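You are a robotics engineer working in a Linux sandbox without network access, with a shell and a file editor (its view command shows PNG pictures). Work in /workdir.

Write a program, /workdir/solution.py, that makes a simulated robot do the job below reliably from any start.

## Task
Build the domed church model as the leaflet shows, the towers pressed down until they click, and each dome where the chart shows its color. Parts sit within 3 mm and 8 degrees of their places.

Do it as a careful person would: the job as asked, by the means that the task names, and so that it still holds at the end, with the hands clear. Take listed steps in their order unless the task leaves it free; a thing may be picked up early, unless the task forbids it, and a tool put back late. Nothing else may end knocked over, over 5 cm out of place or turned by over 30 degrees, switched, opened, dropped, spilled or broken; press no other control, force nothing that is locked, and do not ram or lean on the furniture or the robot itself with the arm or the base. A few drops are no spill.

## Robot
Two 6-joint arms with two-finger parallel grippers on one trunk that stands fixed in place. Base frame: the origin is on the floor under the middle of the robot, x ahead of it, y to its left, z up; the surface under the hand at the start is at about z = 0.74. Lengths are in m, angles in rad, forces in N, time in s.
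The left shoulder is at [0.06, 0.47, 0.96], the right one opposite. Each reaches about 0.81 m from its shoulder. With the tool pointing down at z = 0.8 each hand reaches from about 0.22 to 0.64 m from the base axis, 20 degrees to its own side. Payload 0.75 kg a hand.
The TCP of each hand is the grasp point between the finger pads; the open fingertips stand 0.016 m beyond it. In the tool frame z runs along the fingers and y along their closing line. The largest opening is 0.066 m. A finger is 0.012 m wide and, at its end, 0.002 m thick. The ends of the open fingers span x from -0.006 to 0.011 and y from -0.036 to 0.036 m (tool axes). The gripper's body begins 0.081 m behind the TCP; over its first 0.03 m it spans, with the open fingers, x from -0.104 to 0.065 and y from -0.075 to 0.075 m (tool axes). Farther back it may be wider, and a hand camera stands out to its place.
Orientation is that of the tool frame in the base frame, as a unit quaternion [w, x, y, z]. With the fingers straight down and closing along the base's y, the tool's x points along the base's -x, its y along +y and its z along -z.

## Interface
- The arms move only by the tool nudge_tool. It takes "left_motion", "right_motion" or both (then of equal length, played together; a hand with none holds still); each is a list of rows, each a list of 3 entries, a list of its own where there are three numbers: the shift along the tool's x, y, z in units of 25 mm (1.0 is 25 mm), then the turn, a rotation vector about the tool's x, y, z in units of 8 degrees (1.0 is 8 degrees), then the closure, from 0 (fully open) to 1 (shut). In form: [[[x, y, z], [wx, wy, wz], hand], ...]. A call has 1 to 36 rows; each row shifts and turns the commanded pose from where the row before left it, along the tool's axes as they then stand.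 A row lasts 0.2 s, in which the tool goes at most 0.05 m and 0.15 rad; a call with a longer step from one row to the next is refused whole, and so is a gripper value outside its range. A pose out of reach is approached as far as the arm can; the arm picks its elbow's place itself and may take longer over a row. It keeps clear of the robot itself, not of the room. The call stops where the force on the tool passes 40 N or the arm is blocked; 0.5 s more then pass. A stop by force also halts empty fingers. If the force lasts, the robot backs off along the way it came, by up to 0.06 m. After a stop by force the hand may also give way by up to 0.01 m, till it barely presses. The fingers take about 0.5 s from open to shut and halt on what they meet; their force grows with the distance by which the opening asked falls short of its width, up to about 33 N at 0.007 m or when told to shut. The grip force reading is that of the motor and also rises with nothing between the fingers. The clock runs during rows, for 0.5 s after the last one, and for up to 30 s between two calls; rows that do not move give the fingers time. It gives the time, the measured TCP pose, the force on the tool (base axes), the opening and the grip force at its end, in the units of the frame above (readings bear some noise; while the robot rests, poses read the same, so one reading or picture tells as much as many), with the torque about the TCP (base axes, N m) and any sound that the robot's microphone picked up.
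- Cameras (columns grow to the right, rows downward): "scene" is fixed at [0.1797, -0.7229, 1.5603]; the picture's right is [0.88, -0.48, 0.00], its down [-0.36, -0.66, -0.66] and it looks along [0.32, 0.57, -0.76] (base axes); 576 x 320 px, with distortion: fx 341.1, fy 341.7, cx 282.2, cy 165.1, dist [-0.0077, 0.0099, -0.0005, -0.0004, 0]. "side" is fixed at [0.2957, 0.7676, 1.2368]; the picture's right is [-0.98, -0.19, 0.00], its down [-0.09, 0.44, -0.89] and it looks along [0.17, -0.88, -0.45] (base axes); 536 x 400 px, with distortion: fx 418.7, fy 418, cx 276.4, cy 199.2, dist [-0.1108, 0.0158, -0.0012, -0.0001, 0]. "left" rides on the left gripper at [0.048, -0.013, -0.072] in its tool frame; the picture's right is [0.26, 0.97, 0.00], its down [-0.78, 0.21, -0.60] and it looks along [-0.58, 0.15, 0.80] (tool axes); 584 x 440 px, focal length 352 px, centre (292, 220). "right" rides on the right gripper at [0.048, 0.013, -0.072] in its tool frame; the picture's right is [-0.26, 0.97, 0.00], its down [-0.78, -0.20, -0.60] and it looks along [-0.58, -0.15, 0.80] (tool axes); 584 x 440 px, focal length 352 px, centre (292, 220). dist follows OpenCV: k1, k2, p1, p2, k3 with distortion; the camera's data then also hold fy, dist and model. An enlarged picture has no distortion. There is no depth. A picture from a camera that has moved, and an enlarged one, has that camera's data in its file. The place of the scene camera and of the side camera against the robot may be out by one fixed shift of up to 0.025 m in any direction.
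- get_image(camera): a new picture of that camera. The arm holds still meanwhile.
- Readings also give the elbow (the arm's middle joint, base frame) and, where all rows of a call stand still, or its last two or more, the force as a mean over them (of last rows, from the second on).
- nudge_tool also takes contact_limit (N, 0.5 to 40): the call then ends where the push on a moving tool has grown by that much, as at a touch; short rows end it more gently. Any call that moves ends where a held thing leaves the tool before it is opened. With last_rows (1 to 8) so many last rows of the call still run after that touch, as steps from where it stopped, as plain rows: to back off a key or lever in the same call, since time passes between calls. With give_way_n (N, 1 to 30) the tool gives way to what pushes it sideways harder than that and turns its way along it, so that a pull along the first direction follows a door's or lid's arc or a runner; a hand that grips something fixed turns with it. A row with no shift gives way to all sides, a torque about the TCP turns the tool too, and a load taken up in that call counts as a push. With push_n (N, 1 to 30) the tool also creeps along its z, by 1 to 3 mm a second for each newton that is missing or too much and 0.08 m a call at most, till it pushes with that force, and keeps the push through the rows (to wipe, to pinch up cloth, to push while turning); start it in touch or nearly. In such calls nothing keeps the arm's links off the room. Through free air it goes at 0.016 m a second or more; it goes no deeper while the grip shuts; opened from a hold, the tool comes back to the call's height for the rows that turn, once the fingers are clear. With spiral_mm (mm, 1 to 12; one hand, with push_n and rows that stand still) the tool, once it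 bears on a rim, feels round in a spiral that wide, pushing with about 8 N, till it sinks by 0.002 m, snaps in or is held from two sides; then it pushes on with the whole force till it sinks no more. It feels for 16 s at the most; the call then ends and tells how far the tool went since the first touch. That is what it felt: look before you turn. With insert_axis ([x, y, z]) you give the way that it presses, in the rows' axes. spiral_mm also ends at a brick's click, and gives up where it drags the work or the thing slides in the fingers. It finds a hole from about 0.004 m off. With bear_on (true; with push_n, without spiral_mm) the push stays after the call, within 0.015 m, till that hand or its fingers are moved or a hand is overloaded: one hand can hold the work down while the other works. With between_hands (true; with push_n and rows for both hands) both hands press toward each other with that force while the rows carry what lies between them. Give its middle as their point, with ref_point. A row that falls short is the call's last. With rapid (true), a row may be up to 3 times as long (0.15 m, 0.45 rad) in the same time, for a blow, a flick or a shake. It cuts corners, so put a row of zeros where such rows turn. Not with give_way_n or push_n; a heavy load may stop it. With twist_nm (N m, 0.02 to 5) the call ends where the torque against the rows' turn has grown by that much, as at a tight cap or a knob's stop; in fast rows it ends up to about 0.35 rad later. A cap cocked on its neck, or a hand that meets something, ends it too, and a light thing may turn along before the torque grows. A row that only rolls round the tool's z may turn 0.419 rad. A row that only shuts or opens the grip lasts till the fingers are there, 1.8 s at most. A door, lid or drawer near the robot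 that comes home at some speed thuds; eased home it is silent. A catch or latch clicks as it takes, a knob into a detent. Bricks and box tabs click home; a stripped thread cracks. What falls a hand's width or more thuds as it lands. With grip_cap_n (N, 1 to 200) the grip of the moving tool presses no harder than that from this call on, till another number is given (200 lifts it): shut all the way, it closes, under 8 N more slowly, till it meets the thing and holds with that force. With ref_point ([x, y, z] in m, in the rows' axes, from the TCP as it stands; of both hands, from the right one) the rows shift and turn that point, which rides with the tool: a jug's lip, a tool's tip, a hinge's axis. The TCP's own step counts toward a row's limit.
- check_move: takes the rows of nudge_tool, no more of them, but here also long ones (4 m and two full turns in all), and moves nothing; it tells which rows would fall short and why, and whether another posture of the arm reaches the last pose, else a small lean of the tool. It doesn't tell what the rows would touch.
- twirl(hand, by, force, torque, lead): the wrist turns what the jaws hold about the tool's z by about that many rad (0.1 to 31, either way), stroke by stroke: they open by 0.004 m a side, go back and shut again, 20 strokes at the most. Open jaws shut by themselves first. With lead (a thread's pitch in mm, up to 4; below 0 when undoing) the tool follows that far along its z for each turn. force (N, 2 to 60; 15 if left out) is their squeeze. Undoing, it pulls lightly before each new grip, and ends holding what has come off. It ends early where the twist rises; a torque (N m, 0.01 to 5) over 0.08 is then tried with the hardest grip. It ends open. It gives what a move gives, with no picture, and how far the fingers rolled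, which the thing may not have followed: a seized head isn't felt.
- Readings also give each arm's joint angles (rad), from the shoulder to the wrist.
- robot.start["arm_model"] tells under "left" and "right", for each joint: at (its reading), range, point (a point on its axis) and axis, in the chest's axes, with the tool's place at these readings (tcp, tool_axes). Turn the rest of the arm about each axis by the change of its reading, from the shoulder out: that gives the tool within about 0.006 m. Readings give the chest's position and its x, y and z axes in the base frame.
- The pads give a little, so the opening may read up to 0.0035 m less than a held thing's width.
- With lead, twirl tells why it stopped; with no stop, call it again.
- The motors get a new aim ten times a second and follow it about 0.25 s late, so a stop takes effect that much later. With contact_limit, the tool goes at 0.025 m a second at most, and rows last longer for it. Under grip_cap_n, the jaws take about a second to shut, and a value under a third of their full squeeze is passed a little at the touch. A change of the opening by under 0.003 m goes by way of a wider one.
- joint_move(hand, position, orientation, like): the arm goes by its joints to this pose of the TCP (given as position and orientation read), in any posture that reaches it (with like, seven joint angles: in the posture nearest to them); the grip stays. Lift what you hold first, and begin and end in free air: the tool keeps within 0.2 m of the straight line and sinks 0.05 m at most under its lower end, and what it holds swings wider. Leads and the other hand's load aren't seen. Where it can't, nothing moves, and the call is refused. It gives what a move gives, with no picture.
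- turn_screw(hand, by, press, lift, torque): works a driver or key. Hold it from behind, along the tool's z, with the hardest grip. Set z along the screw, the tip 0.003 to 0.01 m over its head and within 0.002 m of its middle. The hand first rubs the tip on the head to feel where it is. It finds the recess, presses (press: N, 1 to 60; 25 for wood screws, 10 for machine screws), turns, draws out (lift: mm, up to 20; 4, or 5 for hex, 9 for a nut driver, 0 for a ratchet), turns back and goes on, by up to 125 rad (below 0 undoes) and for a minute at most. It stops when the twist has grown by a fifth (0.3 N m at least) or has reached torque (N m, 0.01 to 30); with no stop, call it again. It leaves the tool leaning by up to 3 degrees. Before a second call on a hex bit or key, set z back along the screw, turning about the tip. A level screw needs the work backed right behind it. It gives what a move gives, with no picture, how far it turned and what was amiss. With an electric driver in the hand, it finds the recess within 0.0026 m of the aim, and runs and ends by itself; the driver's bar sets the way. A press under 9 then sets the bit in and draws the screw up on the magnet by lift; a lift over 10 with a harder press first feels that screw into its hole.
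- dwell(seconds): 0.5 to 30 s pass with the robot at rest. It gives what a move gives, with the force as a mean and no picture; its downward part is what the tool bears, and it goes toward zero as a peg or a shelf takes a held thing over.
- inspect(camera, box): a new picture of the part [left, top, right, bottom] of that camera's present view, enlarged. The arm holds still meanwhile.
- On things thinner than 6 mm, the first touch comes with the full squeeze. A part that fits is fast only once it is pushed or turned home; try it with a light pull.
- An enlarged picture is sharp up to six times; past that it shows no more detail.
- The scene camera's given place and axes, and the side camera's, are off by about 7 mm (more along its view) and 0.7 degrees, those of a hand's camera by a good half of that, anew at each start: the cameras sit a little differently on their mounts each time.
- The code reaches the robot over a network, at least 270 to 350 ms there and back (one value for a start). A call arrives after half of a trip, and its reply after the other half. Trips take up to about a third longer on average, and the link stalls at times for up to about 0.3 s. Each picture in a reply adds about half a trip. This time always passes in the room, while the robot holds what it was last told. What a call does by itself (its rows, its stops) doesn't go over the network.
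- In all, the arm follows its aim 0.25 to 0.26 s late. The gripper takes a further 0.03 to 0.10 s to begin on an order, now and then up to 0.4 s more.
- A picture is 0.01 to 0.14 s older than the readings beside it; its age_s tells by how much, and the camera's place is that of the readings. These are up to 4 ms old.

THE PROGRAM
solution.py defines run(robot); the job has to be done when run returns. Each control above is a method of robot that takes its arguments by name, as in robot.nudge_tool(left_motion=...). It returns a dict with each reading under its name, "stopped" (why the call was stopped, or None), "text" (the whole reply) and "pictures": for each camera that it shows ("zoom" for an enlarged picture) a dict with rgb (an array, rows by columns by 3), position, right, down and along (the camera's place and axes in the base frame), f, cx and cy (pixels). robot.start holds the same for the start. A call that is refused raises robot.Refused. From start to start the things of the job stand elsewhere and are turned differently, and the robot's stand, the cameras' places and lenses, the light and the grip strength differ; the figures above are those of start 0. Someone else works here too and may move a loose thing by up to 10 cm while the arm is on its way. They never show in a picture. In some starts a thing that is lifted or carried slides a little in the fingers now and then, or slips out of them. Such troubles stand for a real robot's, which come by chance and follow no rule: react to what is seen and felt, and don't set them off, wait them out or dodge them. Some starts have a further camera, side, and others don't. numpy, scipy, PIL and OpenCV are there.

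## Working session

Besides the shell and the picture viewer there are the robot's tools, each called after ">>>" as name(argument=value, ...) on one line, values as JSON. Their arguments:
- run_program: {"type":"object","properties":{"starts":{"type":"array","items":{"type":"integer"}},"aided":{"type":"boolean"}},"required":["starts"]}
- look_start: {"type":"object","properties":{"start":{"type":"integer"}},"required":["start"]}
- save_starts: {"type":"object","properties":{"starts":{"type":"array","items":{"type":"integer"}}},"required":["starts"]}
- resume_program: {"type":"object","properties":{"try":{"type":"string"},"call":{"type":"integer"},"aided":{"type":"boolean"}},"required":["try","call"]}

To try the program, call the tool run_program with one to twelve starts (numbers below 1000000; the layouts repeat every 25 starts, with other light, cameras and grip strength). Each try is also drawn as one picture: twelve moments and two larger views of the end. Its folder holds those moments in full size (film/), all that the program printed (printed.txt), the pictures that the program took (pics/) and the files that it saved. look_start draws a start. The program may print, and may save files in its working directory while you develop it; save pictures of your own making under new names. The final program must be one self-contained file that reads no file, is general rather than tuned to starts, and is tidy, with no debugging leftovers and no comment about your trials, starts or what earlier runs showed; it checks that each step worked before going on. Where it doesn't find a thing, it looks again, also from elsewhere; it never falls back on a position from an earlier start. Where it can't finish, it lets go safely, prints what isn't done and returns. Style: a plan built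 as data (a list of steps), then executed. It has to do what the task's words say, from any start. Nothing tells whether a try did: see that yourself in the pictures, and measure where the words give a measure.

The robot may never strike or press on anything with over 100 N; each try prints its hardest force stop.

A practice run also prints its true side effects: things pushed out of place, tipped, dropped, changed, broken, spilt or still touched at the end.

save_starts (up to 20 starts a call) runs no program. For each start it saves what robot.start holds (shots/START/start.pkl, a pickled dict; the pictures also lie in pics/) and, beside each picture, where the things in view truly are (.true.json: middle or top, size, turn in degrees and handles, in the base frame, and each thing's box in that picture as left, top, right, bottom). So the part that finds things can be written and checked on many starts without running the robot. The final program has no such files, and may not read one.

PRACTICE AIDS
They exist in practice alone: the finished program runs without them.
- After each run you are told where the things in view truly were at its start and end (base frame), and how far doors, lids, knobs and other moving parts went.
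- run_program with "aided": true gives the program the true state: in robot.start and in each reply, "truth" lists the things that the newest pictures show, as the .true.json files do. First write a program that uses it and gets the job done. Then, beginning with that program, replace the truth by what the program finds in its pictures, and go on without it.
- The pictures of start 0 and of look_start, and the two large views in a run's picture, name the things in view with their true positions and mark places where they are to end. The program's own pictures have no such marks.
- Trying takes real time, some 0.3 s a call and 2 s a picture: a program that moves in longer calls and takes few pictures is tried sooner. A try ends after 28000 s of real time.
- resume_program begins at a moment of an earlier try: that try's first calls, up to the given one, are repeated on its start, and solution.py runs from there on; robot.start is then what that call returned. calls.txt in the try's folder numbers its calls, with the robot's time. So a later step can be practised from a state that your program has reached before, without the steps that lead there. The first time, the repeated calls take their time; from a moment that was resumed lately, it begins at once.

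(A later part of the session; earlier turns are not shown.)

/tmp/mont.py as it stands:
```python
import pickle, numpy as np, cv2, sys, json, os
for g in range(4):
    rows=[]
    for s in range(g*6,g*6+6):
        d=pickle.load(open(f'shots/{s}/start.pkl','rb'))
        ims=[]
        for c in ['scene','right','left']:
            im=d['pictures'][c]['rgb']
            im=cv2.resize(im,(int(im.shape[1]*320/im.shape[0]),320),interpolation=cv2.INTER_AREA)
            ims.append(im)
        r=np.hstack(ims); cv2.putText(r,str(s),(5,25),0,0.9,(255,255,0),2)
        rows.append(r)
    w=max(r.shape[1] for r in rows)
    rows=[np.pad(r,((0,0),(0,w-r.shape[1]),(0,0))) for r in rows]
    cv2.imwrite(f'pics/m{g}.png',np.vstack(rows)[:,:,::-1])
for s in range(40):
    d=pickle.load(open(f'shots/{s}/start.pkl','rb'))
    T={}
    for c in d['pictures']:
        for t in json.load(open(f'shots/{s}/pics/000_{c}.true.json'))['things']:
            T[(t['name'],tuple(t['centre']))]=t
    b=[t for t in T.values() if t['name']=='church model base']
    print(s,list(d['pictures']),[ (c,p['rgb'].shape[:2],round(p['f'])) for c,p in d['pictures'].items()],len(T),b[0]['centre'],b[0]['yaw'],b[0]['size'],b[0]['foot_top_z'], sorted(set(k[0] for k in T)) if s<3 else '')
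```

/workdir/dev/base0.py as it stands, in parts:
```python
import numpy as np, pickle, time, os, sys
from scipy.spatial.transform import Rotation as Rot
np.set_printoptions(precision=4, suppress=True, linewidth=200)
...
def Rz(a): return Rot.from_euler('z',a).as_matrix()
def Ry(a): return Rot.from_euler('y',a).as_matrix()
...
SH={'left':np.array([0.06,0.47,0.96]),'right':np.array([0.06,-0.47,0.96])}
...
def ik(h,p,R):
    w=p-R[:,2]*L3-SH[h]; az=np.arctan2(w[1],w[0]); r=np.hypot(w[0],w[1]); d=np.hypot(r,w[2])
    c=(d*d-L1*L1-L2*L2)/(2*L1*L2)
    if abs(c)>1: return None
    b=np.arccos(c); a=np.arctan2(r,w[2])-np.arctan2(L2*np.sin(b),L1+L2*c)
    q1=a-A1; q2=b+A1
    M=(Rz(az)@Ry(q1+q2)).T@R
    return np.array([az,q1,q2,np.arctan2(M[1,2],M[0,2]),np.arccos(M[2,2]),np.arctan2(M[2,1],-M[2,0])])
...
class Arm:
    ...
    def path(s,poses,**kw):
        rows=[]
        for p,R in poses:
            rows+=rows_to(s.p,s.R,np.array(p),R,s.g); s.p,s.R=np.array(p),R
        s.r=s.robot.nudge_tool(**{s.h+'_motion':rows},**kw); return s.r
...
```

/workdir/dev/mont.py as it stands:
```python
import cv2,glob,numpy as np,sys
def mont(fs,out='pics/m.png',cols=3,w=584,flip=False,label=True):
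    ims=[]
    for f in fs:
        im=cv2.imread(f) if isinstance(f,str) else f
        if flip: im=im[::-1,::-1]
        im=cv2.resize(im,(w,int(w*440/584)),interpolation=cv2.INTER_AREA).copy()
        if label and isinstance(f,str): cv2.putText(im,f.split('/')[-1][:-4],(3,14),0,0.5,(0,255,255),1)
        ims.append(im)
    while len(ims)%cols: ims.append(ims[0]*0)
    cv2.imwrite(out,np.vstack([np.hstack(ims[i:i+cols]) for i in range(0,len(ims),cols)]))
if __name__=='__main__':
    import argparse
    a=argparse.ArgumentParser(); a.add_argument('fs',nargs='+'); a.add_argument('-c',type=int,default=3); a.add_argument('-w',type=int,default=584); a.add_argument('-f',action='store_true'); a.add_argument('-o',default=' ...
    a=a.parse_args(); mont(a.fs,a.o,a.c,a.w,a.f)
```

```bash
mkdir -p /workdir/src; cd /workdir; cat > src/00_head.py <<'EOF'
"""Builds the domed church model with two arms, guided by the hand cameras.

The parts are found and measured by drawing their known shapes into the camera's
view and moving the drawing until its edges lie on those of the picture.
"""
import itertools
from collections import namedtuple

import cv2
import numpy as np
from scipy.spatial.transform import Rotation

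cv2.setNumThreads(1)

MM = 0.001
DEG = np.pi / 180
UP = np.array([0.0, 0.0, 1.0])
TABLE_Z = 0.74


# ---------------------------------------------------------------------------
# Poses (4 x 4 matrices)
# ---------------------------------------------------------------------------

def rot(vector):
    return cv2.Rodrigues(np.array(vector, float))[0]


def rot_vector(matrix):
    return Rotation.from_matrix(matrix[:3, :3]).as_rotvec()


def pose(position=(0, 0, 0), rotation=None):
    result = np.eye(4)
    result[:3, 3] = position
    if rotation is not None:
        result[:3, :3] = rotation
    return result


def upright(position, yaw=0.0):
    return pose(position, rot(UP * yaw))


def inverse(frame):
    return pose(-frame[:3, :3].T @ frame[:3, 3], frame[:3, :3].T)


def carry(frame, points):
    return np.asarray(points) @ frame[:3, :3].T + frame[:3, 3]


def shifted(frame, offset):
    return pose(frame[:3, 3] + offset, frame[:3, :3])


def nudged(frame, twist):
    """The frame shifted by twist[:3] and turned about its origin by twist[3:]."""
    return pose(frame[:3, 3] + twist[:3], rot(twist[3:]) @ frame[:3, :3])


def twist_between(start, end):
    return np.r_[end[:3, 3] - start[:3, 3], rot_vector(end[:3, :3] @ start[:3, :3].T)]


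def yaw_of(frame):
    return np.arctan2(frame[1, 0], frame[0, 0])


def tilt_of(frame):
    return np.arccos(np.clip(frame[2, 2], -1, 1))


def wrap(angle, period=2 * np.pi):
    return (angle + period / 2) % period - period / 2


def unit(vector):
    return vector / max(np.linalg.norm(vector), 1e-12)


def spread(shift, turn):
    """Covariance of a twist from the standard deviations of its shift and turn."""
    return np.diag(np.r_[np.broadcast_to(shift, 3), np.broadcast_to(turn, 3)] ** 2.0)


EOF
cat > src/10_solids.py <<'EOF'
# ---------------------------------------------------------------------------
# Solids that can be drawn by casting rays (sizes in mm)
# ---------------------------------------------------------------------------

class Block:
    """A convex solid: the hull of its corners."""

    def __init__(self, corners, paint):
        self.corners = np.array(corners, float)
        self.paint = paint
        planes = np.unique(ConvexHull(self.corners).equations.round(5), axis=0)
        self.normals, self.offsets = planes[:, :3].astype(np.float32), planes[:, 3]

    def hit(self, origin, rays):
        slope = self.normals @ rays.T.astype(np.float32)
        slope[slope == 0] = 1e-9
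        reach = -(self.normals @ origin + self.offsets).astype(np.float32)[:, None] / slope
        entering = np.where(slope < 0, reach, -np.inf)
        depth = entering.max(0)
        met = np.flatnonzero((depth > 0) & (depth < np.where(slope > 0, reach, np.inf).min(0)))
        return met, depth[met], self.normals[entering[:, met].argmax(0)]


class Turned:
    """A solid turned about an upright axis, from its outline of (z, radius) points."""

    def __init__(self, outline, paint, at=(0, 0)):
        z, radius = np.array(outline, float).T
        z, radius = np.r_[z[0] - 0.02, z, z[-1] + 0.02], np.r_[0, radius, 0]
        self.low, self.high = z[:-1, None], z[1:, None]
        self.slope = (np.diff(radius) / np.diff(z))[:, None]
        self.waist = radius[:-1, None] - self.slope * self.low
        self.at, self.paint = np.r_[at, 0.0], paint
        self.corners = self.at + np.vstack([ring(radius.max(), z[0]), ring(radius.max(), z[-1])])

    def hit(self, origin, rays):
        x, y, z = origin - self.at
        level = rays[:, 0] ** 2 + rays[:, 1] ** 2
        radius, growth = self.waist + self.slope * z, self.slope * rays[:, 2]
        a = level - growth ** 2
        b = x * rays[:, 0] + y * rays[:, 1] - radius * growth
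        square = b * b - a * (x * x + y * y - radius ** 2)
        reach = (-b - np.sqrt(np.abs(square))) / np.where(a == 0, 1e-12, a)
        height = z + reach * rays[:, 2]
        reach[(square < 0) | (height < self.low) | (height > self.high) | (reach < 0)] = np.inf
        depth = reach.min(0)
        met = np.flatnonzero(np.isfinite(depth))
        outward = np.array([x, y]) + depth[met, None] * rays[met, :2]
        outward /= np.linalg.norm(outward, axis=1, keepdims=True) + 1e-9
        normals = np.c_[outward, -self.slope[reach[:, met].argmin(0), 0]]
        return met, depth[met], normals / np.linalg.norm(normals, axis=1, keepdims=True)


def ring(apothem, z):
    """The corners of an octagon whose flats face along the axes."""
    angle = (np.arange(8) + 0.5) * np.pi / 4
    radius = apothem / np.cos(np.pi / 8)
    return np.c_[radius * np.cos(angle), radius * np.sin(angle), np.full(8, z)]


def octagon(levels, paint):
    return Block(np.vstack([ring(apothem, z) for z, apothem in levels]), paint)


def box(xs, ys, zs, paint):
    return Block(list(itertools.product(xs, ys, zs)), paint)


def peg(radius, foot, top, at=(0, 0)):
    return Turned([(foot, radius), (top - 0.9, radius), (top, radius - 0.8)], CREAM, at)


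def across_flat(points):
    """How far points lie sideways from the middle of their eighth of the circle."""
    angle = wrap(np.arctan2(points[:, 1], points[:, 0]), np.pi / 4)
    return np.hypot(points[:, 0], points[:, 1]) * np.sin(angle)


def wall(ground, trim, half_width, frame, windows, bands=(), across=across_flat):
    """A paint with framed, arched windows (sill, top) and bands (foot, top) of trim."""
    def paint(points):
        side, z = np.abs(across(points)), points[:, 2]
        colour = np.tile(ground, (len(points), 1))
        for foot, top in bands:
            colour[(z > foot) & (z < top)] = trim
        for sill, top in windows:
            outside = np.hypot(side, np.maximum(z - top + half_width, 0)) - half_width
            colour[(outside < frame) & (z > sill - frame * 0.6)] = trim
            colour[(outside < 0) & (z > sill)] = DARK
        return colour
    return paint


EOF
cat > src/30_vision.py <<'EOF'
# ---------------------------------------------------------------------------
# Drawing things into a camera's view, and fitting them to its picture
# ---------------------------------------------------------------------------

Drawing = namedtuple("Drawing", "colour owner depth")
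Edges = namedtuple("Edges", "points normals profiles owner")
Fit = namedtuple("Fit", "frame covariance score seen")

CHANNELS = np.array([[0.22, 0.26, 0.12], [0.7, -0.7, 0], [0.3, 0.3, -0.6]], np.float32)
PROFILE = 3


class Lens:
    """A pinhole camera; pixel centres have whole coordinates."""

    def __init__(self, f, cx, cy, width, height):
        self.f, self.centre, self.size = f, np.array([cx, cy]), np.array([width, height])

    def project(self, points):
        points = np.asarray(points)
        return points[..., :2] / np.maximum(points[..., 2:], 1e-4) * self.f + self.centre

    def rays(self, pixels):
        flat = (np.asarray(pixels, float) - self.centre) / self.f
        return np.concatenate([flat, np.ones(flat.shape[:-1] + (1,))], -1)

    def window(self, points, margin=0):
        """The part of the picture (low and high corner) that holds these points."""
        if points[:, 2].max() < 0.01:
            return np.zeros(2, int), np.zeros(2, int)
        pixels = self.project(points)
        low = np.clip(np.floor(pixels.min(0)) - margin, 0, self.size)
        high = np.clip(np.ceil(pixels.max(0)) + 1 + margin, 0, self.size)
        return low.astype(int), high.astype(int)

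    def cropped(self, low, high):
        return Lens(self.f, *(self.centre - low), *(high - low))

    def reduced(self, factor):
        return Lens(self.f / factor, *((self.centre + 0.5) / factor - 0.5), *(self.size // factor))


def draw(lens, things, up):
    """Draws (solids, frame) pairs, placed in the camera's axes, in front of the table."""
    width, height = lens.size
    colour = np.ones((height, width, 3), np.float32)
    owner = np.full((height, width), -1)
    depth = np.full((height, width), np.inf)
    all_rays = lens.rays(np.stack(np.meshgrid(np.arange(width), np.arange(height)), -1))
    for index, (solids, frame) in enumerate(things):
        origin, light = inverse(frame)[:3, 3] / MM, up @ frame[:3, :3]
        for solid in solids:
            low, high = lens.window(carry(frame, solid.corners * MM))
            if (high <= low).any():
                continue
            rays = all_rays[low[1]:high[1], low[0]:high[0]].reshape(-1, 3) @ frame[:3, :3]
            met, reach, normals = solid.hit(origin, rays)
            rows, columns = np.divmod(met, high[0] - low[0])
            nearer = reach * MM < depth[rows + low[1], columns + low[0]]
            pixels = rows[nearer] + low[1], columns[nearer] + low[0]
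            paint = solid.paint
            if callable(paint):
                paint = paint(origin + reach[nearer, None] * rays[met[nearer]])
            colour[pixels] = paint * (0.7 + 0.3 * normals[nearer] @ light)[:, None]
            owner[pixels], depth[pixels] = index, reach[nearer] * MM
    return Drawing(colour, owner, depth)


def features(colour, blur):
    return cv2.GaussianBlur(colour, (0, 0), blur) @ CHANNELS.T


def profiles(image, pixels, normals, reach):
    """The image's slope along lines across edges, `reach` pixels to either side."""
    steps = np.arange(-reach - 1, reach + 2)[None, :, None]
    where = (pixels[:, None] + steps * normals[:, None]).astype(np.float32)
    values = cv2.remap(image, where, None, cv2.INTER_LINEAR, borderMode=cv2.BORDER_REPLICATE)
    return values[:, 2:] - values[:, :-2]


def find_edges(lens, drawing, wanted, most=900):
    """Points on the drawn edges that belong to the wanted things."""
    image = features(drawing.colour, 1.0)
    dx, dy = (cv2.Scharr(image, -1, *order) / 32 for order in ((1, 0), (0, 1)))
    xx, xy, yy = (cv2.GaussianBlur((a * b).sum(2), (0, 0), 0.8)
                  for a, b in ((dx, dx), (dx, dy), (dy, dy)))
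    strength = np.sqrt((dx * dx + dy * dy).sum(2))
    straight = np.hypot(xx - yy, 2 * xy) > 0.7 * (xx + yy)
    rows, columns = np.nonzero((strength > 0.022) & straight)
    angle = 0.5 * np.arctan2(2 * xy[rows, columns], (xx - yy)[rows, columns])
    normals, pixels = np.c_[np.cos(angle), np.sin(angle)], np.c_[columns, rows]
    keep = ((pixels >= 3) & (pixels < lens.size - 3)).all(1)
    normals, pixels = normals[keep], pixels[keep]

    def beside(values, step):
        x, y = np.rint(pixels + step * normals).astype(int).T
        return values[y, x]

    depths = np.array([beside(drawing.depth, step) for step in (0, -1.4, 1.4)])
    owners = np.array([beside(drawing.owner, step) for step in (0, -1.4, 1.4)])
    front = np.where(depths[0] < depths.min(0) * 1.03, 0, depths.argmin(0)), np.arange(len(pixels))
    ridge = beside(strength, 0) >= np.maximum(beside(strength, -1), beside(strength, 1))
    keep = np.flatnonzero(ridge & np.isin(owners[front], wanted))
    if len(keep) > most:
        keep = np.random.default_rng(0).choice(keep, most, replace=False)
    if len(keep) < 8:
        return None
    points = lens.rays(pixels[keep]) * depths[front][keep, None]
    shapes = profiles(image, pixels[keep], normals[keep], PROFILE)
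    return Edges(points, normals[keep], shapes, owners[front][keep])


def match_edges(lens, image, edges, reach):
    """For each edge, the three likeliest shifts across it, with their likeness."""
    pixels = lens.project(edges.points)
    seen = profiles(image, pixels, edges.normals, PROFILE + reach + 1)
    seen = np.lib.stride_tricks.sliding_window_view(seen, 2 * PROFILE + 1, axis=1)
    product = np.einsum("nkcs,nsc->nk", seen, edges.profiles)
    own, other = (edges.profiles ** 2).sum((1, 2))[:, None], (seen ** 2).sum((2, 3))
    likeness = product / np.sqrt(own * (other + 0.08 * own))
    before, middle, after = likeness[:, :-2], likeness[:, 1:-1], likeness[:, 2:]
    peaks = np.where((middle >= before) & (middle > after), middle, 0)
    best = np.argsort(-peaks, axis=1)[:, :3]
    before, middle, after = (np.take_along_axis(product[:, k:], best, 1) for k in range(3))
    fraction = np.clip(0.5 * (after - before) / np.maximum(2 * middle - before - after, 1e-6), -1, 1)
    return best - reach + fraction, np.take_along_axis(peaks, best, 1)


def edge_jacobian(lens, edges, pivot):
    """How far each edge moves across itself under a twist about the pivot."""
    points, normals = edges.points, edges.normals
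    pull = np.c_[normals, -(normals * points[:, :2]).sum(1) / points[:, 2]] * lens.f / points[:, 2:]
    return np.c_[pull, np.cross(points - pivot, pull)]


def settle_edges(jacobian, shifts, likeness, noise, information, expected, reach):
    """The twist that lays most edges on a match, by ever narrower weighting."""
    twist, trust = np.zeros(len(expected)), np.clip((likeness - 0.45) / 0.45, 0, 1) ** 2
    for width in np.r_[np.geomspace(reach * 0.7, 0.9, 7), 0.9, 0.9]:
        closeness = trust * np.exp(-0.5 * ((shifts - (jacobian @ twist)[:, None]) / width) ** 2)
        share = closeness / (closeness.sum(1, keepdims=True) + 0.3)
        weight = jacobian.T / noise ** 2
        total = (weight * share.sum(1)) @ jacobian + information
        twist = np.linalg.solve(total, weight @ (share * shifts).sum(1) + information @ expected)
    return twist, total, closeness.max(1)


class View:
    """A picture, coloured so that the table is white, with the camera's supposed pose."""

    def __init__(self, colour, lens, frame, foreground=()):
        self.colour, self.lens, self.frame = colour, lens, frame
        self.foreground = list(foreground)
        self.levels = {}

    def level(self, factor):
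        if factor not in self.levels:
            lens = self.lens.reduced(factor)
            width, height = lens.size * factor
            small = cv2.resize(self.colour[:height, :width], tuple(lens.size),
                               interpolation=cv2.INTER_AREA)
            self.levels[factor] = lens, features(small, 0.8)
        return self.levels[factor]

    def sketch(self, factor, movers, others, margin):
        """Draws the things (in the camera's axes) around the movers; gives lens, corner, drawing."""
        lens = self.level(factor)[0]
        corners = np.vstack([carry(frame, solid.corners * MM)
                             for solids, frame in movers for solid in solids])
        low, high = lens.window(corners, margin)
        if (high - low < 2 * margin).any():
            return None
        lens = lens.cropped(low, high)
        return lens, low, draw(lens, movers + others + self.foreground, self.frame[2, :3])

    def fit(self, group, frame, covariance, others=(), levels=(4, 2, 1), reach=6, start=None):
        """Fits the pose of a rigid group of things; all is in the camera's axes."""
        prior, information = frame, np.linalg.inv(covariance)
        frame = prior if start is None else start
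        result = Fit(frame, covariance, 0.0, 0)
        for factor in levels:
            movers = [(solids, frame @ place) for solids, place in group]
            sketch = self.sketch(factor, movers, list(others), 8)
            edges = sketch and find_edges(sketch[0], sketch[2], range(len(group)))
            if not edges:
                continue
            lens, image = self.level(factor)
            shifts, likeness = match_edges(lens, image, edges, reach)
            noise = np.hypot(0.4, 0.2 * MM * lens.f / edges.points[:, 2])
            twist, total, matched = settle_edges(
                edge_jacobian(lens, edges, frame[:3, 3]), shifts, likeness,
                noise * np.sqrt(max(1, len(noise) / 60)), information,
                twist_between(frame, prior), reach)
            frame = nudged(frame, twist)
            result = Fit(frame, np.linalg.inv(total), matched.mean(), len(matched))
        return result


EOF
sed -i 's/^from scipy.spatial.transform import Rotation/from scipy.spatial import ConvexHull\nfrom scipy.spatial.transform import Rotation/' src/00_head.py
cat > dev/shapes.py <<'EOF'
# parametric shapes for fitting (development only)
CREAM=np.array([1.27,1.31,1.35]); DARK=np.array([0.26,0.26,0.28]); RED=np.array([1.0,0.40,0.36]); GREEN=np.array([0.43,0.72,0.68])
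GREY=np.array([0.82,0.88,1.0]); ORANGE=np.array([1.2,0.68,0.38]); GOLD=np.array([1.0,0.8,0.3]); BLACK=np.array([0.2,0.2,0.22])
BASE0=dict(cx=17.,cy=8.,deck=36.,half=97.,slab=2.,over=1.5,plinth=12.,pitch=70.,top=46.,r0=7.5,r1=6.,r2=4.5,tx=-107.,ty=-96.,tr=3.,th=9.,sw=25.,sd=22.,wp=14.,w0=16.,w1=28.,ww=2.5)
def base_shape(p):
    cx,cy,h=p['cx'],p['cy'],p['half']-p['over']
    def across(P):
        x,y=P[:,0]-cx,P[:,1]-cy
        return wrap(np.where(np.abs(x)>np.abs(y),y,x)+p.get('wo',0),p['wp'])
    S=[box((-127.5,127.5),(-116.5,116.5),(0,p['plinth']),GREY),
       box((cx-h,cx+h),(cy-h,cy+h),(p['plinth'],p['deck']-p['slab']),wall(RED*0.7,CREAM*0.7,p['ww'],1.2,[(p['w0'],p['w1'])],across=across)),
       box((cx-p['half'],cx+p['half']),(cy-p['half'],cy+p['half']),(p['deck']-p['slab'],p['deck']),GREEN)]
    for k in range(4):
        S.append(box((cx-p['sw'],cx+p['sw']),(cy-h-p['sd']*(4-k)/4,cy-h),(p['plinth'],p['plinth']+(p['deck']-p['slab']-p['plinth'])*(k+1)/4),CREAM*0.95))
    for i in (-1,0,1):
        for j in (-1,0,1):
            S.append(peg(p['r%d'%(abs(i)+abs(j))],p['deck'],p['top'],(cx+i*p['pitch'],cy+j*p['pitch'])))
    S.append(peg(p['tr'],p['plinth'],p['plinth']+p['th'],(p['tx'],p['ty'])))
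    return S
EOF
cat > dev/lib.py <<'EOF'
import sys,os,pickle,time,glob,json
sys.path.insert(0,'/workdir/dev')
for f in ['src/00_head.py','src/10_solids.py','src/30_vision.py','dev/shapes.py']:
    exec(compile(open('/workdir/'+f).read(),f,'exec'))
np.set_printoptions(precision=3,suppress=True,linewidth=200)
from mont import mont
def cam_frame(P): 
    R=np.array([P['right'],P['down'],P['along']]).T; u,s,vt=np.linalg.svd(R)
    return pose(P['position'],u@vt)
def tool_frame(r,h):
    q=r[h+'_orientation']; return pose(r[h+'_position'],Rotation.from_quat([q[1],q[2],q[3],q[0]]).as_matrix())
def table_colour(rgb,ref=None):
    a=rgb[::3,::3].reshape(-1,3).astype(float)+1
    l=np.log(a); c=np.c_[l[:,0]-l[:,1],l[:,2]-l[:,1]]
    m=(a[:,1]>90)
    c0=np.median(c[m],0) if ref is None else np.log(ref[[0,2]]/ref[1])
    for w in (0.06,0.04,0.03):
        k=m&(np.abs(c-c0).max(1)<w)
        if k.sum()<30: return ref
        c0=np.median(c[k],0)
    return np.median(a[k],0)
def make_view(P,white,half=0.5):
    h,w=P['rgb'].shape[:2]
    return View((P['rgb']/white).astype(np.float32),Lens(P['f'],P['cx']-half,P['cy']-half,w,h),cam_frame(P))
def show(view,things,crop=True,size=(584,440),gain=(182,160,131)):
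    "picture with drawn edges, and the drawing"
    lens=view.lens
    if crop:
        lo,hi=lens.window(np.vstack([carry(things[0][1],s.corners*MM) for s in things[0][0]]),10)
        c=(lo+hi)/2; k=min(size[0]/(hi-lo)[0],size[1]/(hi-lo)[1])
    else: c=lens.size/2; k=size[0]/lens.size[0]
    M=np.array([[k,0,size[0]/2-k*c[0]],[0,k,size[1]/2-k*c[1]]])
    im=cv2.warpAffine(view.colour,M,size,flags=cv2.INTER_CUBIC)
    L=Lens(lens.f*k,*(M@np.r_[lens.centre,1]),*size)
    d=draw(L,list(things)+view.foreground,view.frame[2,:3])
    u=lambda a:np.clip(a*gain,0,255).astype(np.uint8)[:,:,::-1].copy()
    a,b=u(im),u(d.colour)
    e=cv2.Canny(b,40,80)>0
    o=a.copy(); o[e]=(255,255,0)
    return a,o,b
EOF
cat > /tmp/a.py <<'EOF'
exec(open('/workdir/dev/lib.py').read())
st,log=pickle.load(open('runs/009_start0/log.pkl','rb'))
B=upright([0.461,-0.094,0.74],-np.pi/2)
S=base_shape(BASE0)
ims=[]
for i in (4,14,19,50,60,70):
    h,cp,cR,r,g=log[i]; P=g['pictures'][h]
    v=make_view(P,table_colour(P['rgb'],table_colour(st['pictures'][h]['rgb'])))
    t=time.time()
    T=inverse(v.frame)@B
    f=v.fit([(S,np.eye(4))],T,spread(0.03,0.08),levels=(8,4,4,2,1))
    print(i,time.time()-t,f.score,f.seen,twist_between(v.frame,B@inverse(f.frame))*[1000,1000,1000,57,57,57])
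    ims.append(show(v,[(S,f.frame)])[1])
mont(ims)
EOF
python3 /tmp/a.py
```

```text
4 0.07319498062133789 0.3876552140352217 900 [ 0.227 -8.445 -9.192  0.194 -3.465 -1.529]
14 0.04062485694885254 0.4391442589340343 900 [  0.097 -10.733  -5.424   0.238  -3.353  -2.234]
19 0.06577277183532715 0.3976404618608875 900 [ -0.141  -6.274 -10.448   0.11   -3.554  -1.954]
50 0.05676102638244629 0.35058025894039146 900 [ 1.7   -0.008  5.326 -0.735  2.766 -0.589]
60 0.06375479698181152 0.3416183342546449 900 [-1.518 -1.104  4.323 -1.224  2.858 -0.368]
70 0.04800271987915039 0.4271438261515275 900 [  0.269 -12.097   3.881  -0.124   3.111  -1.266]
```

View /workdir/pics/m.png

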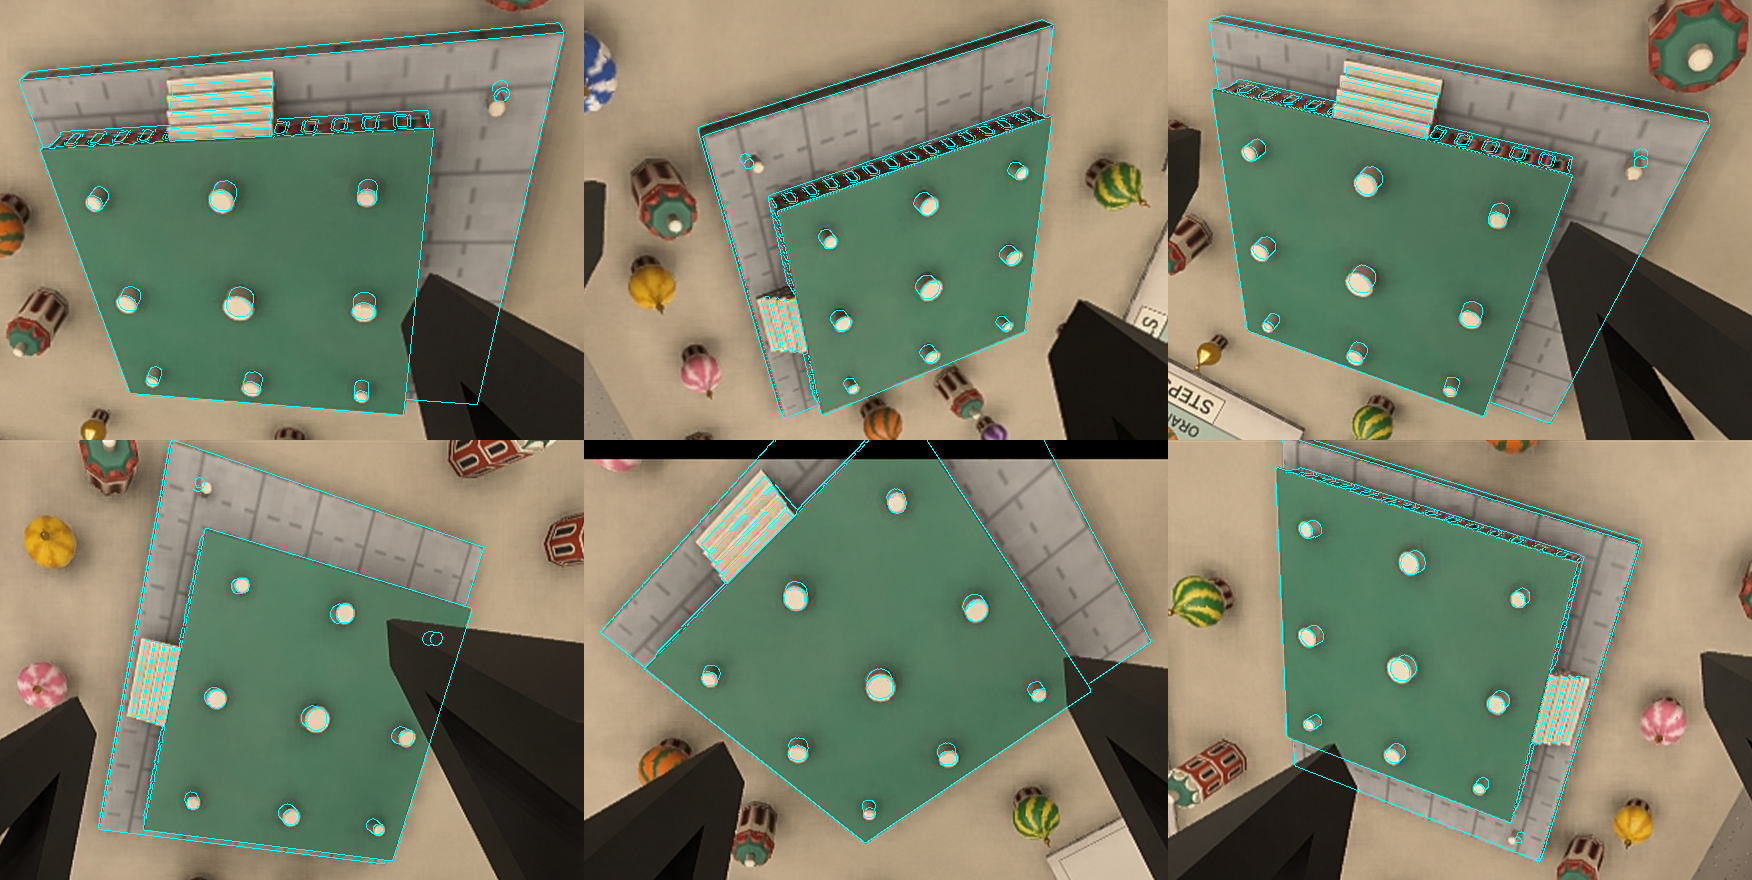

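```bash
cd /workdir; cat >> dev/lib.py <<'EOF'
def draw_ss(lens,things,up,ss=2):
    L=Lens(lens.f*ss,*((lens.centre+0.5)*ss-0.5),*(lens.size*ss))
    return cv2.resize(draw(L,things,up).colour,tuple(lens.size),interpolation=cv2.INTER_AREA)
def shape_fit(shape,p,free,obs,iters=3,step=0.35,factor=1,reach=4,sig=3.0,verbose=True):
    """obs: list of dict(view, frame, prior, cov, others); refines p in place"""
    for it in range(iters):
        S=shape(p); H=np.eye(len(free))/sig**2; g=np.zeros(len(free)); sc=[]
        SS=[(shape({**p,k:p[k]+step}),shape({**p,k:p[k]-step})) for k in free]
        for o in obs:
            v=o['view']; oth=o.get('others',[]); fac=o.get('factor',factor)
            f=v.fit([(S,np.eye(4))],o.get('prior',o['frame']),o['cov'],oth,levels=(2*fac,fac),start=o['frame'],reach=4); o['frame']=f.frame; sc.append(f.score); o['score']=f.score
            lens,low,d=v.sketch(fac,[(S,f.frame)],oth,8); e=find_edges(lens,d,[0],most=2500)
            L,image=v.level(fac); sh,lk=match_edges(L,image,e,reach)
            px=lens.project(e.points); J=[]
            for a,b in SS:
                da=features(draw_ss(lens,[(a,f.frame)]+oth+v.foreground,v.frame[2,:3])-draw_ss(lens,[(b,f.frame)]+oth+v.foreground,v.frame[2,:3]),1.0)
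                wh=(px[:,None]+np.arange(-PROFILE,PROFILE+1)[None,:,None]*e.normals[:,None]).astype(np.float32)
                val=cv2.remap(da,wh,None,cv2.INTER_LINEAR)
                J.append(-(val*e.profiles/2).sum((1,2))/((e.profiles/2)**2).sum((1,2))/(2*step))
            J=np.array(J).T; Jp=edge_jacobian(L,e,f.frame[:3,3])
            w=np.clip((lk-0.45)/0.45,0,1)**2*np.exp(-0.5*(sh/(2.0 if it<iters-1 else 1.2))**2); w=w/(w.sum(1,keepdims=True)+0.3)/20
            A=np.c_[Jp,J]; Ht=(A.T*w.sum(1))@A; gt=A.T@(w*sh).sum(1)
            I=np.linalg.inv(o['cov']); Ht[:6,:6]+=I; gt[:6]+=I@twist_between(f.frame,o.get('prior',f.frame))
            K=Ht[6:,:6]@np.linalg.inv(Ht[:6,:6]); H+=Ht[6:,6:]-K@Ht[:6,6:]; g+=gt[6:]-K@gt[:6]
        d=np.linalg.solve(H,g); sd=np.sqrt(np.diag(np.linalg.inv(H)))
        for k,x in zip(free,d): p[k]+=x
        if verbose: print('score',np.mean(sc).round(3),'max step',np.abs(d).max().round(2))
    if verbose: print(' '.join(f'{k}={p[k]:.2f}({s:.2f})' for k,s in zip(free,sd)))
EOF
cat > /tmp/a.py <<'EOF'
exec(open('/workdir/dev/lib.py').read())
st,log=pickle.load(open('runs/009_start0/log.pkl','rb'))
B=upright([0.461,-0.094,0.74],-np.pi/2)
p=dict(BASE0,tx=-105,ty=-91.5,wo=0.,wp=15.8,sd=26,wo2=0)
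S=base_shape(p)
obs=[]
for i in range(0,80,4):
    h,cp,cR,r,g=log[i]; P=g['pictures'][h]
    v=make_view(P,table_colour(P['rgb'],table_colour(st['pictures'][h]['rgb'])))
    f=v.fit([(S,np.eye(4))],inverse(v.frame)@B,spread(0.03,0.08),levels=(8,4,4,2,1))
    obs.append(dict(view=v,frame=f.frame,cov=spread(0.03,0.08)))
t=time.time()
shape_fit(base_shape,p,'cx cy deck half plinth pitch top r0 r1 r2 tx ty tr th sw sd'.split(),obs,iters=3)
print(time.time()-t)
pickle.dump(p,open('dev/base_p.pkl','wb'))
S=base_shape(p)
st,log=pickle.load(open('runs/010_start0/log.pkl','rb'))
ims=[]
for h,name,r,g,z in log:
    if name in('corner','steps','peg'):
        P=g['pictures'][h]; w=table_colour(P['rgb'],table_colour(st['pictures'][h]['rgb'])); v=make_view(P,w)
        f=v.fit([(S,np.eye(4))],inverse(v.frame)@B,spread(0.03,0.08),levels=(8,4,4,2,1))
        vz=make_view(z['pictures']['zoom'],w)
        ims.append(show(vz,[(S,f.frame)],crop=False)[1][::-1,::-1])
mont(ims)
EOF
python3 /tmp/a.py
```

```text
score 0.424 max step 2.5
score 0.493 max step 0.33
score 0.497 max step 0.29
cx=17.71(0.14) cy=8.16(0.14) deck=34.27(0.23) half=96.90(0.10) plinth=13.41(0.23) pitch=70.02(0.10) top=46.39(0.27) r0=8.74(0.13) r1=6.24(0.08) r2=4.24(0.09) tx=-104.42(0.34) ty=-91.75(0.32) tr=3.22(0.19) th=11.67(0.67) sw=25.82(0.17) sd=26.25(0.15)
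141.83324790000916
```

View /workdir/pics/m.png

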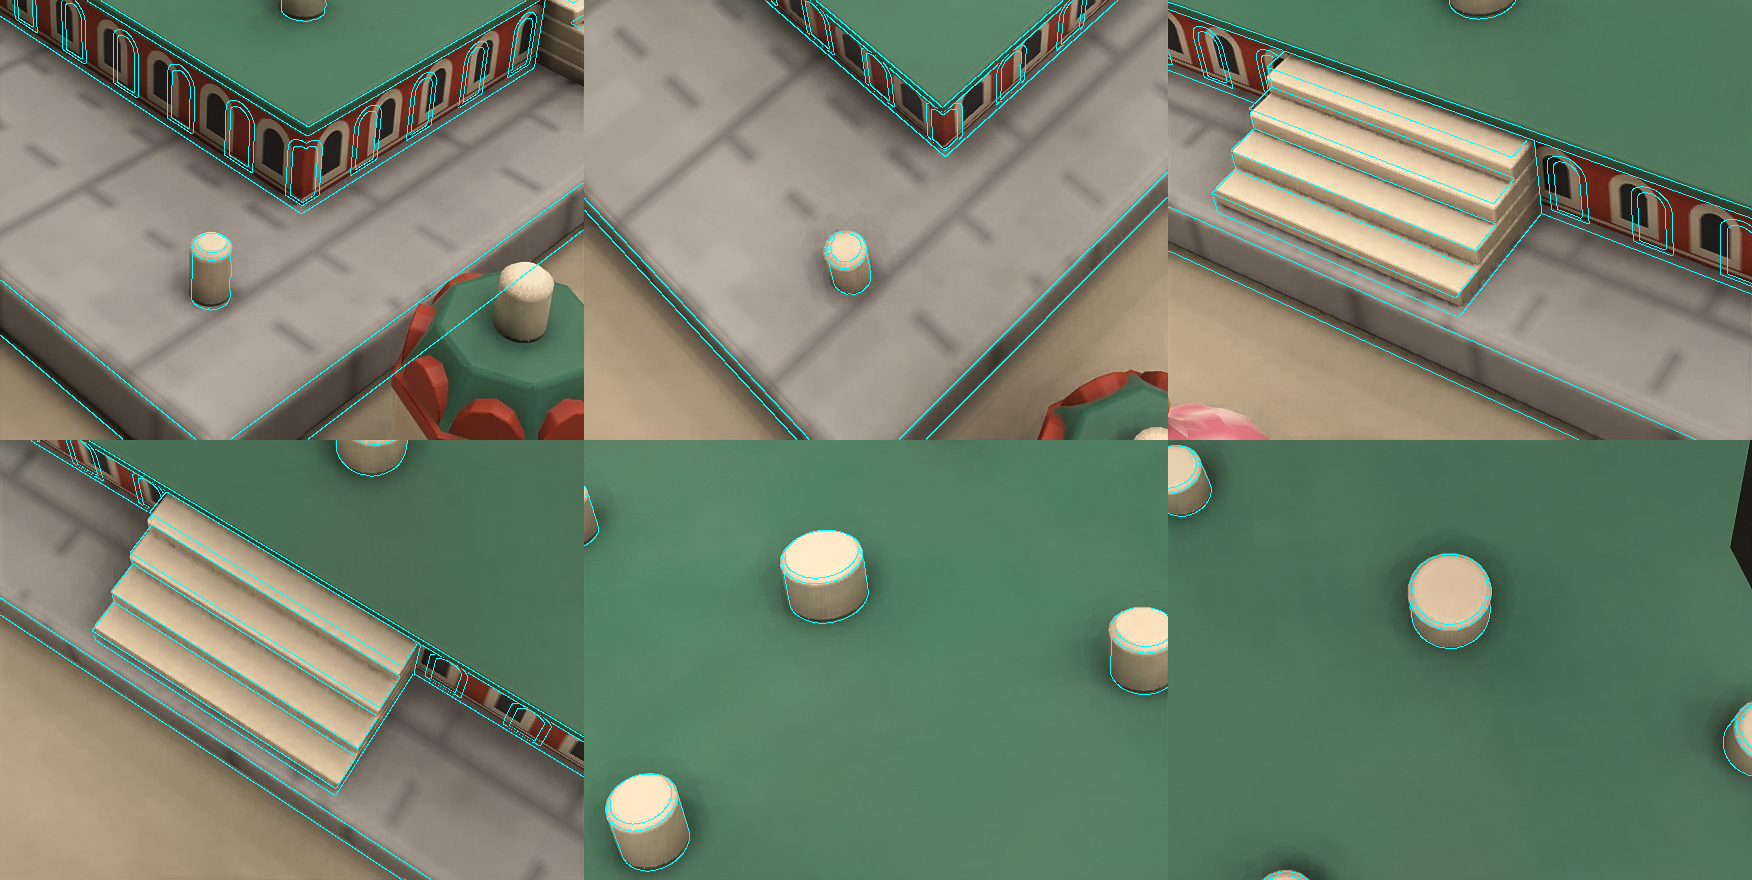

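```bash
cd /workdir; cat > /tmp/a.py <<'EOF'
exec(open('/workdir/dev/lib.py').read())
p=dict(BASE0,cx=17.5,cy=8.5,deck=34.,half=97.,over=2.,plinth=14.,top=46.,r0=8.75,r1=6.25,r2=4.25,tx=-104.5,ty=-91.5,tr=3.25,th=12.,sw=26.,sd=26.,wo=7.92,wp=15.83,w0=17.5,w1=28.,ww=3.)
S=base_shape(p)
st,log=pickle.load(open('runs/010_start0/log.pkl','rb'))
B=upright([0.461,-0.094,0.74],-np.pi/2)
obs=[]
for h,name,r,g,z in log:
    if name in('corner','steps'):
        P=g['pictures'][h]; w=table_colour(P['rgb'],table_colour(st['pictures'][h]['rgb'])); v=make_view(P,w)
        f=v.fit([(S,np.eye(4))],inverse(v.frame)@B,spread(0.03,0.08),levels=(8,4,4,2,1))
        obs.append(dict(view=make_view(z['pictures']['zoom'],w),frame=f.frame,prior=f.frame,cov=f.covariance,factor=2))
shape_fit(base_shape,p,'over slab w0 w1 ww sd deck'.split(),obs,iters=2)
p['deck']=34.
pickle.dump(p,open('dev/base_p.pkl','wb'))
S=base_shape(p)
for run,B in (('009_start0',B),('009_start5',upright([0.53,0.005,0.74],-np.pi/2))):
    st,log=pickle.load(open(f'runs/{run}/log.pkl','rb'))
    out=[]; corr={h:np.eye(4) for h in('left','right')}
    for i,(h,cp,cR,r,g) in enumerate(log):
        P=g['pictures'][h]
        v=make_view(P,table_colour(P['rgb'],table_colour(st['pictures'][h]['rgb'])))
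        f=max([v.fit([(S,np.eye(4))],inverse(c)@inverse(v.frame)@B,spread(0.03,0.08),levels=(8,4,4,2,1,1)) for c in (np.eye(4),corr[h])],key=lambda f:f.score)
        if f.score>0.4: corr[h]=inverse(v.frame)@B@inverse(f.frame)
        out.append(dict(h=h,cmd=pose(cp,cR),r=r,cam=v.frame,fit=tuple(f),mount0=inverse(tool_frame(st,h))@cam_frame(st['pictures'][h])))
    print(np.sort([o['fit'][2] for o in out])[:12], np.median([o['fit'][2] for o in out]))
    pickle.dump((B,out),open(f'dev/cal_{run}.pkl','wb'))
EOF
python3 /tmp/a.py
cat > /tmp/b.py <<'EOF'
exec(open('/workdir/dev/lib.py').read())
import base0 as b0
from scipy.optimize import least_squares
def chain(h,q):
    R=b0.Rz(q[0]); ax=[R[:,2]]; pts=[b0.SH[h]]; R=R@b0.Ry(q[1]); ax.append(R[:,1]); pts.append(b0.SH[h])
    e=b0.SH[h]+R@np.array([0.05955,0,0.3]); ax.append(R[:,1]); pts.append(e); R=R@b0.Ry(q[2]); w=e+R[:,2]*.3
    ax.append(R[:,2]); R=R@b0.Rz(q[3]); ax.append(R[:,1]); R=R@b0.Ry(q[4]); ax.append(R[:,2]); R=R@b0.Rz(q[5]); pts+=[w,w,w]
    return pose(w+R[:,2]*.1997,R),np.array(ax),np.array(pts)
def torques(h,q):
    T,ax,pts=chain(h,q); e,w=pts[2],pts[3]
    ms=[(0.8,(b0.SH[h]+2*e)/3,1),(0.7,(e+w)/2,2),(0.9,carry(T,[-0.012,0,-0.115]),5)]
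    return np.array([sum(ax[j]@np.cross(c-pts[j],[0,0,-9.81*m]) for m,c,k in ms if k>=j) for j in range(6)])
for run in ('009_start0','009_start5'):
  B,out=pickle.load(open(f'dev/cal_{run}.pkl','rb'))
  for h in('left','right'):
    O=[o for o in out if o['h']==h and o['fit'][2]>0.35]
    for o in O:
        T=o['cam']@inverse(o['mount0']); o['q']=b0.ik(h,T[:3,3],T[:3,:3]); o['tau']=torques(h,o['q']); o['dq']=o['q']-b0.ik(h,o['cmd'][:3,3],o['cmd'][:3,:3])
    def res(x,mask,raw=False):
        x=x*mask; r=[]
        for o in O:
            q=o['q']+x[:6]+x[6:12]*o['tau']+x[24:30]*np.tanh(o['tau']/0.05)+x[30:36]*o['q']+x[36:42]*np.tanh(o['dq']/0.003)
            C=chain(h,q)[0]@nudged(o['mount0'],x[12:18])
            tw=twist_between(inverse(C)@nudged(B,x[18:24]),o['fit'][0])
            if raw:
                M=nudged(B,x[18:24])@inverse(o['fit'][0])@inverse(nudged(o['mount0'],x[12:18]))
                r.append(twist_between(chain(h,q)[0],M))
            else: r.append(np.linalg.solve(np.linalg.cholesky(o['fit'][1]+spread(0.0005,0.002)),tw))
        return np.array(r) if raw else np.r_[np.ravel(r),x/0.03]
    for name,idx in (('mount',range(12,24)),('off',list(range(6))+list(range(12,24))),('off+flex',range(24)),('+lash',range(30)),('+gain',range(36)),('+fric',range(42))):
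        mask=np.zeros(42); mask[list(idx)]=1
        s=least_squares(res,np.zeros(42),args=(mask,),loss='soft_l1'); x=s.x*mask
        print(run,h,len(O),f'{name:9s}',f'{s.cost:.0f}',res(x,mask,True).std(0)*[1000,1000,1000,57,57,57])
        if name in('+lash','+fric'):
            np.set_printoptions(precision=1); print('    off',x[:6]*1000,'flex',x[6:12]*1000,'mount',x[12:18]*1000,'B',x[18:24]*1000,'\n    lash',x[24:30]*1000,'gain',x[30:36]*1000,'fr',x[36:]*1000); np.set_printoptions(precision=2)
EOF
python3 /tmp/b.py
```

```text
score 0.277 max step 1.38
score 0.289 max step 0.53
over=2.39(0.10) slab=2.87(0.19) w0=18.09(0.50) w1=27.91(0.45) ww=2.91(0.17) sd=26.99(0.15) deck=34.66(0.15)
[0.328 0.346 0.35  0.357 0.37  0.387 0.389 0.402 0.405 0.409 0.41  0.414] 0.49443262147873634
[0.358 0.379 0.382 0.387 0.405 0.406 0.416 0.427 0.429 0.433 0.438 0.444] 0.5189238222933419
009_start0 left 40 mount     813 [2.7918 1.8049 5.2972 0.3892 0.2781 0.4387]
009_start0 left 40 off       22 [0.4605 0.3608 0.6166 0.09   0.0869 0.0588]
009_start0 left 40 off+flex  22 [0.4418 0.3561 0.6105 0.0875 0.0871 0.0578]
009_start0 left 40 +lash     22 [0.4409 0.3571 0.6091 0.0877 0.0872 0.0579]
    off [-12.1   2.4  -2.3  44.9 -21.9   5.8] flex [ 0.   0.1  0.2 -1.1 -0.7  0.4] mount [-3.7 -0.3  8.4 -3.3 -6.3  5.9] B [ 4.   3.3 -0.7 -1.3  1.7  7.9] 
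    lash [ 0.   2.4 -2.3  0.1 -0.1  0.1] gain [ 0. -0.  0.  0.  0. -0.] fr [-0.  0. -0.  0.  0.  0.]
009_start0 left 40 +gain     21 [0.44 0.36 0.6  0.09 0.09 0.06]
009_start0 left 40 +fric     21 [0.44 0.36 0.59 0.09 0.09 0.06]
    off [-12.4   1.4  -3.3  45.  -19.8   5.7] flex [ 0.   0.7  0.4 -1.  -3.2 -0.5] mount [-3.7 -0.3  8.  -3.1 -6.2  5.8] B [ 4.   3.3 -0.6 -1.2  1.9  8.1] 
    lash [ 0.   1.4 -3.3  0.2 -0.3 -0. ] gain [-0.4 -3.1  0.2  0.7 -0.9  0.1] fr [ 0.  -0.  -0.2 -0.  -0.2 -0.1]
009_start0 right 37 mount     722 [3.22 2.08 4.68 0.79 0.26 0.61]
009_start0 right 37 off       28 [0.49 1.05 0.62 0.22 0.12 0.06]
009_start0 right 37 off+flex  27 [0.49 1.04 0.59 0.21 0.12 0.06]
009_start0 right 37 +lash     26 [0.49 1.04 0.59 0.21 0.12 0.06]
    off [-13.1   1.7  -1.4  45.8  40.9  -7. ] flex [ 0.  -0.2  0.3 -1.3 -5.4 -1.5] mount [ 5.6  1.  -5.9  3.9 -2.9 -7. ] B [-8.   3.9  0.4  1.3 -0.7  7.8] 
    lash [ 0.   1.7 -1.4 -0.1  0.1 -0.7] gain [-0. -0. -0. -0. -0.  0.] fr [-0. -0. -0.  0.  0. -0.]
009_start0 right 37 +gain     25 [0.5  1.04 0.53 0.21 0.12 0.06]
009_start0 right 37 +fric     25 [0.5  1.04 0.53 0.21 0.12 0.06]
    off [-14.   -0.9   7.7  45.8  36.   -6.8] flex [-0.   0.2 -2.8  3.1  3.   0.3] mount [ 5.6  1.  -6.   3.7 -3.2 -6.8] B [-9.1  3.5  0.8  1.3 -0.5  8.3] 
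    lash [-0.  -0.9  7.7 -0.2 -0.  -2.2] gain [ 2.1 -2.4 -1.4  2.8  2.2  0.5] fr [ 0.   0.   0.1  0.1  0.1 -0.1]
009_start5 left 40 mount     318 [1.22 0.84 2.18 0.27 0.18 0.24]
009_start5 left 40 off       19 [0.5  0.55 0.65 0.11 0.09 0.07]
009_start5 left 40 off+flex  18 [0.48 0.54 0.64 0.11 0.09 0.06]
009_start5 left 40 +lash     18 [0.48 0.54 0.64 0.11 0.09 0.06]
    off [  5.1   2.8  -3.5 -18.2  16.7  -1. ] flex [ 0.  -0.2  0.1 -1.4 -1.3  0.7] mount [-2.9 -2.2  1.9  3.  -0.2 -0.8] B [-1.5 -2.6 -2.3  2.3 -0.6 -3.1] 
    lash [ 0.   2.8 -3.5  0.1  0.7 -0.9] gain [ 0. -0. -0. -0.  0. -0.] fr [-0.  0. -0. -0. -0. -0.]
009_start5 left 40 +gain     16 [0.48 0.53 0.64 0.11 0.09 0.06]
009_start5 left 40 +fric     15 [0.49 0.53 0.64 0.11 0.09 0.06]
    off [  5.4   1.8  -5.9 -18.2  16.4  -1. ] flex [-0.   0.4  0.4  4.8 -1.  -0.2] mount [-3.2 -2.1  2.1  3.  -0.5 -0.9] B [-1.7 -2.6 -3.2  3.2  0.4 -3.3] 
    lash [ 0.   1.8 -5.9  0.3  0.3 -0.4] gain [ 0.7 -1.1  2.   4.6  1.2 -0.2] fr [ 0.  -0.  -0.1  0.  -0.1 -0.1]
009_start5 right 40 mount     177 [0.99 0.84 1.8  0.13 0.14 0.14]
009_start5 right 40 off       17 [0.37 0.65 0.51 0.12 0.08 0.06]
009_start5 right 40 off+flex  17 [0.37 0.66 0.5  0.11 0.08 0.06]
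009_start5 right 40 +lash     17 [0.37 0.66 0.5  0.11 0.08 0.06]
    off [  3.9   3.8  -1.5 -13.8  -0.9 -11.4] flex [ 0.   0.1  0.1 -0.4  0.3 -3.3] mount [  2.5   5.2  -2.3   5.6  -2.8 -11.7] B [-0.1 -1.6 -2.9 -1.3  6.9 -3.2] 
    lash [ 0.   3.8 -1.5 -0.1 -0.2 -0.8] gain [ 0.  0.  0.  0.  0. -0.] fr [0. 0. 0. 0. 0. 0.]
009_start5 right 40 +gain     16 [0.36 0.66 0.49 0.11 0.08 0.06]
009_start5 right 40 +fric     16 [0.36 0.67 0.48 0.11 0.08 0.06]
    off [  3.4   3.9  -0.5 -13.9  -1.1 -11.4] flex [ 0.  -0.2 -0.2 -1.2  0.6 -2.9] mount [  2.4   5.2  -2.2   5.6  -2.7 -11.6] B [-0.4 -1.7 -3.1 -1.7  7.2 -2.8] 
    lash [-0.   3.9 -0.5 -0.  -0.3 -1.4] gain [0.9 1.4 0.1 0.1 0.1 0.3] fr [0.  0.2 0.  0.1 0.3 0.3]
```

```bash
cd /workdir; cat > /tmp/a.py <<'EOF'
exec(open('/workdir/dev/lib.py').read())
from scipy.optimize import least_squares
st,log=pickle.load(open('runs/010_start0/log.pkl','rb'))
M=inverse(tool_frame(st,'left'))@cam_frame(st['pictures']['left']); M=nudged(M,np.array([-3.7,-0.3,8.4,-3.3,-6.3,5.9])*MM)
L=Lens(351.7,291.5,219.5,584,440); W=np.array([66.1,46.2,32.9,20.1])/2*MM
def tri(px,s):
    f=lambda x:np.ravel([L.project(carry(inverse(M),x+[0,s*w,0]))-p for w,p in zip(W,px)])
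    r=least_squares(f,[0,0,0.01]); print(r.x*1000,np.abs(r.fun).max())
tri([(167.5,113.5),(210.5,124.5),(238,131),(264.5,137)],-1)
tri([(165,154),(206,162),(232,167)],-1)
tri([(427,178),(392,170),(368,164),(344,158)],1)
tri([(411,210),(377,202),(355,193),(332,188)],1)
def line(ends,s,z):
    N=[];d=[]
    for w,(a,b) in zip(W,ends):
        n=M[:3,:3]@unit(np.cross(L.rays(a),L.rays(b))); N.append(n); d.append(n@(M[:3,3]-[0,s*w,0]))
    N=np.array(N);d=np.array(d)
    for zz in z: print('  z',zz,np.linalg.lstsq(N[:,:2],d-N[:,2]*zz*MM,rcond=None)[0]*1000)
line([((151,113),(0,125)),((198,124),(0,153)),((225,131),(0,176)),((256,137),(83,183))],-1,(16,0,-20))
line([((165,154),(12,438)),((206,162),(86,439)),((232,167),(130,439)),((240,217),(169,438))],-1,(16,0,-20))
line([((445,185),(583,258)),((399,171),(583,274)),((373,164),(583,289)),((354,161),(558,288))],1,(16,0,-20))
line([((411,210),(464,439)),((377,202),(418,439)),((355,193),(386,439)),((332,188),(353,439))],1,(16,0,-20))
EOF
python3 /tmp/a.py
```

```text
[ 8.272  0.647 17.351] 0.346639116865461
[-1.704  0.764 16.718] 0.9967558122275761
[ 7.911  1.127 17.129] 0.2794335050883774
[-1.085  0.712 15.873] 2.192667313898397
  z 16 [ 8.733 -0.832]
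  z 0 [11.878 -8.073]
  z -20 [ 15.809 -17.125]
  z 16 [-4.071  0.092]
  z 0 [-9.905 -1.533]
  z -20 [-17.197  -3.566]
  z 16 [8.385 3.165]
  z 0 [11.76   9.801]
  z -20 [15.978 18.095]
  z 16 [-2.833  1.668]
  z 0 [-8.213  3.049]
  z -20 [-14.937   4.774]
```

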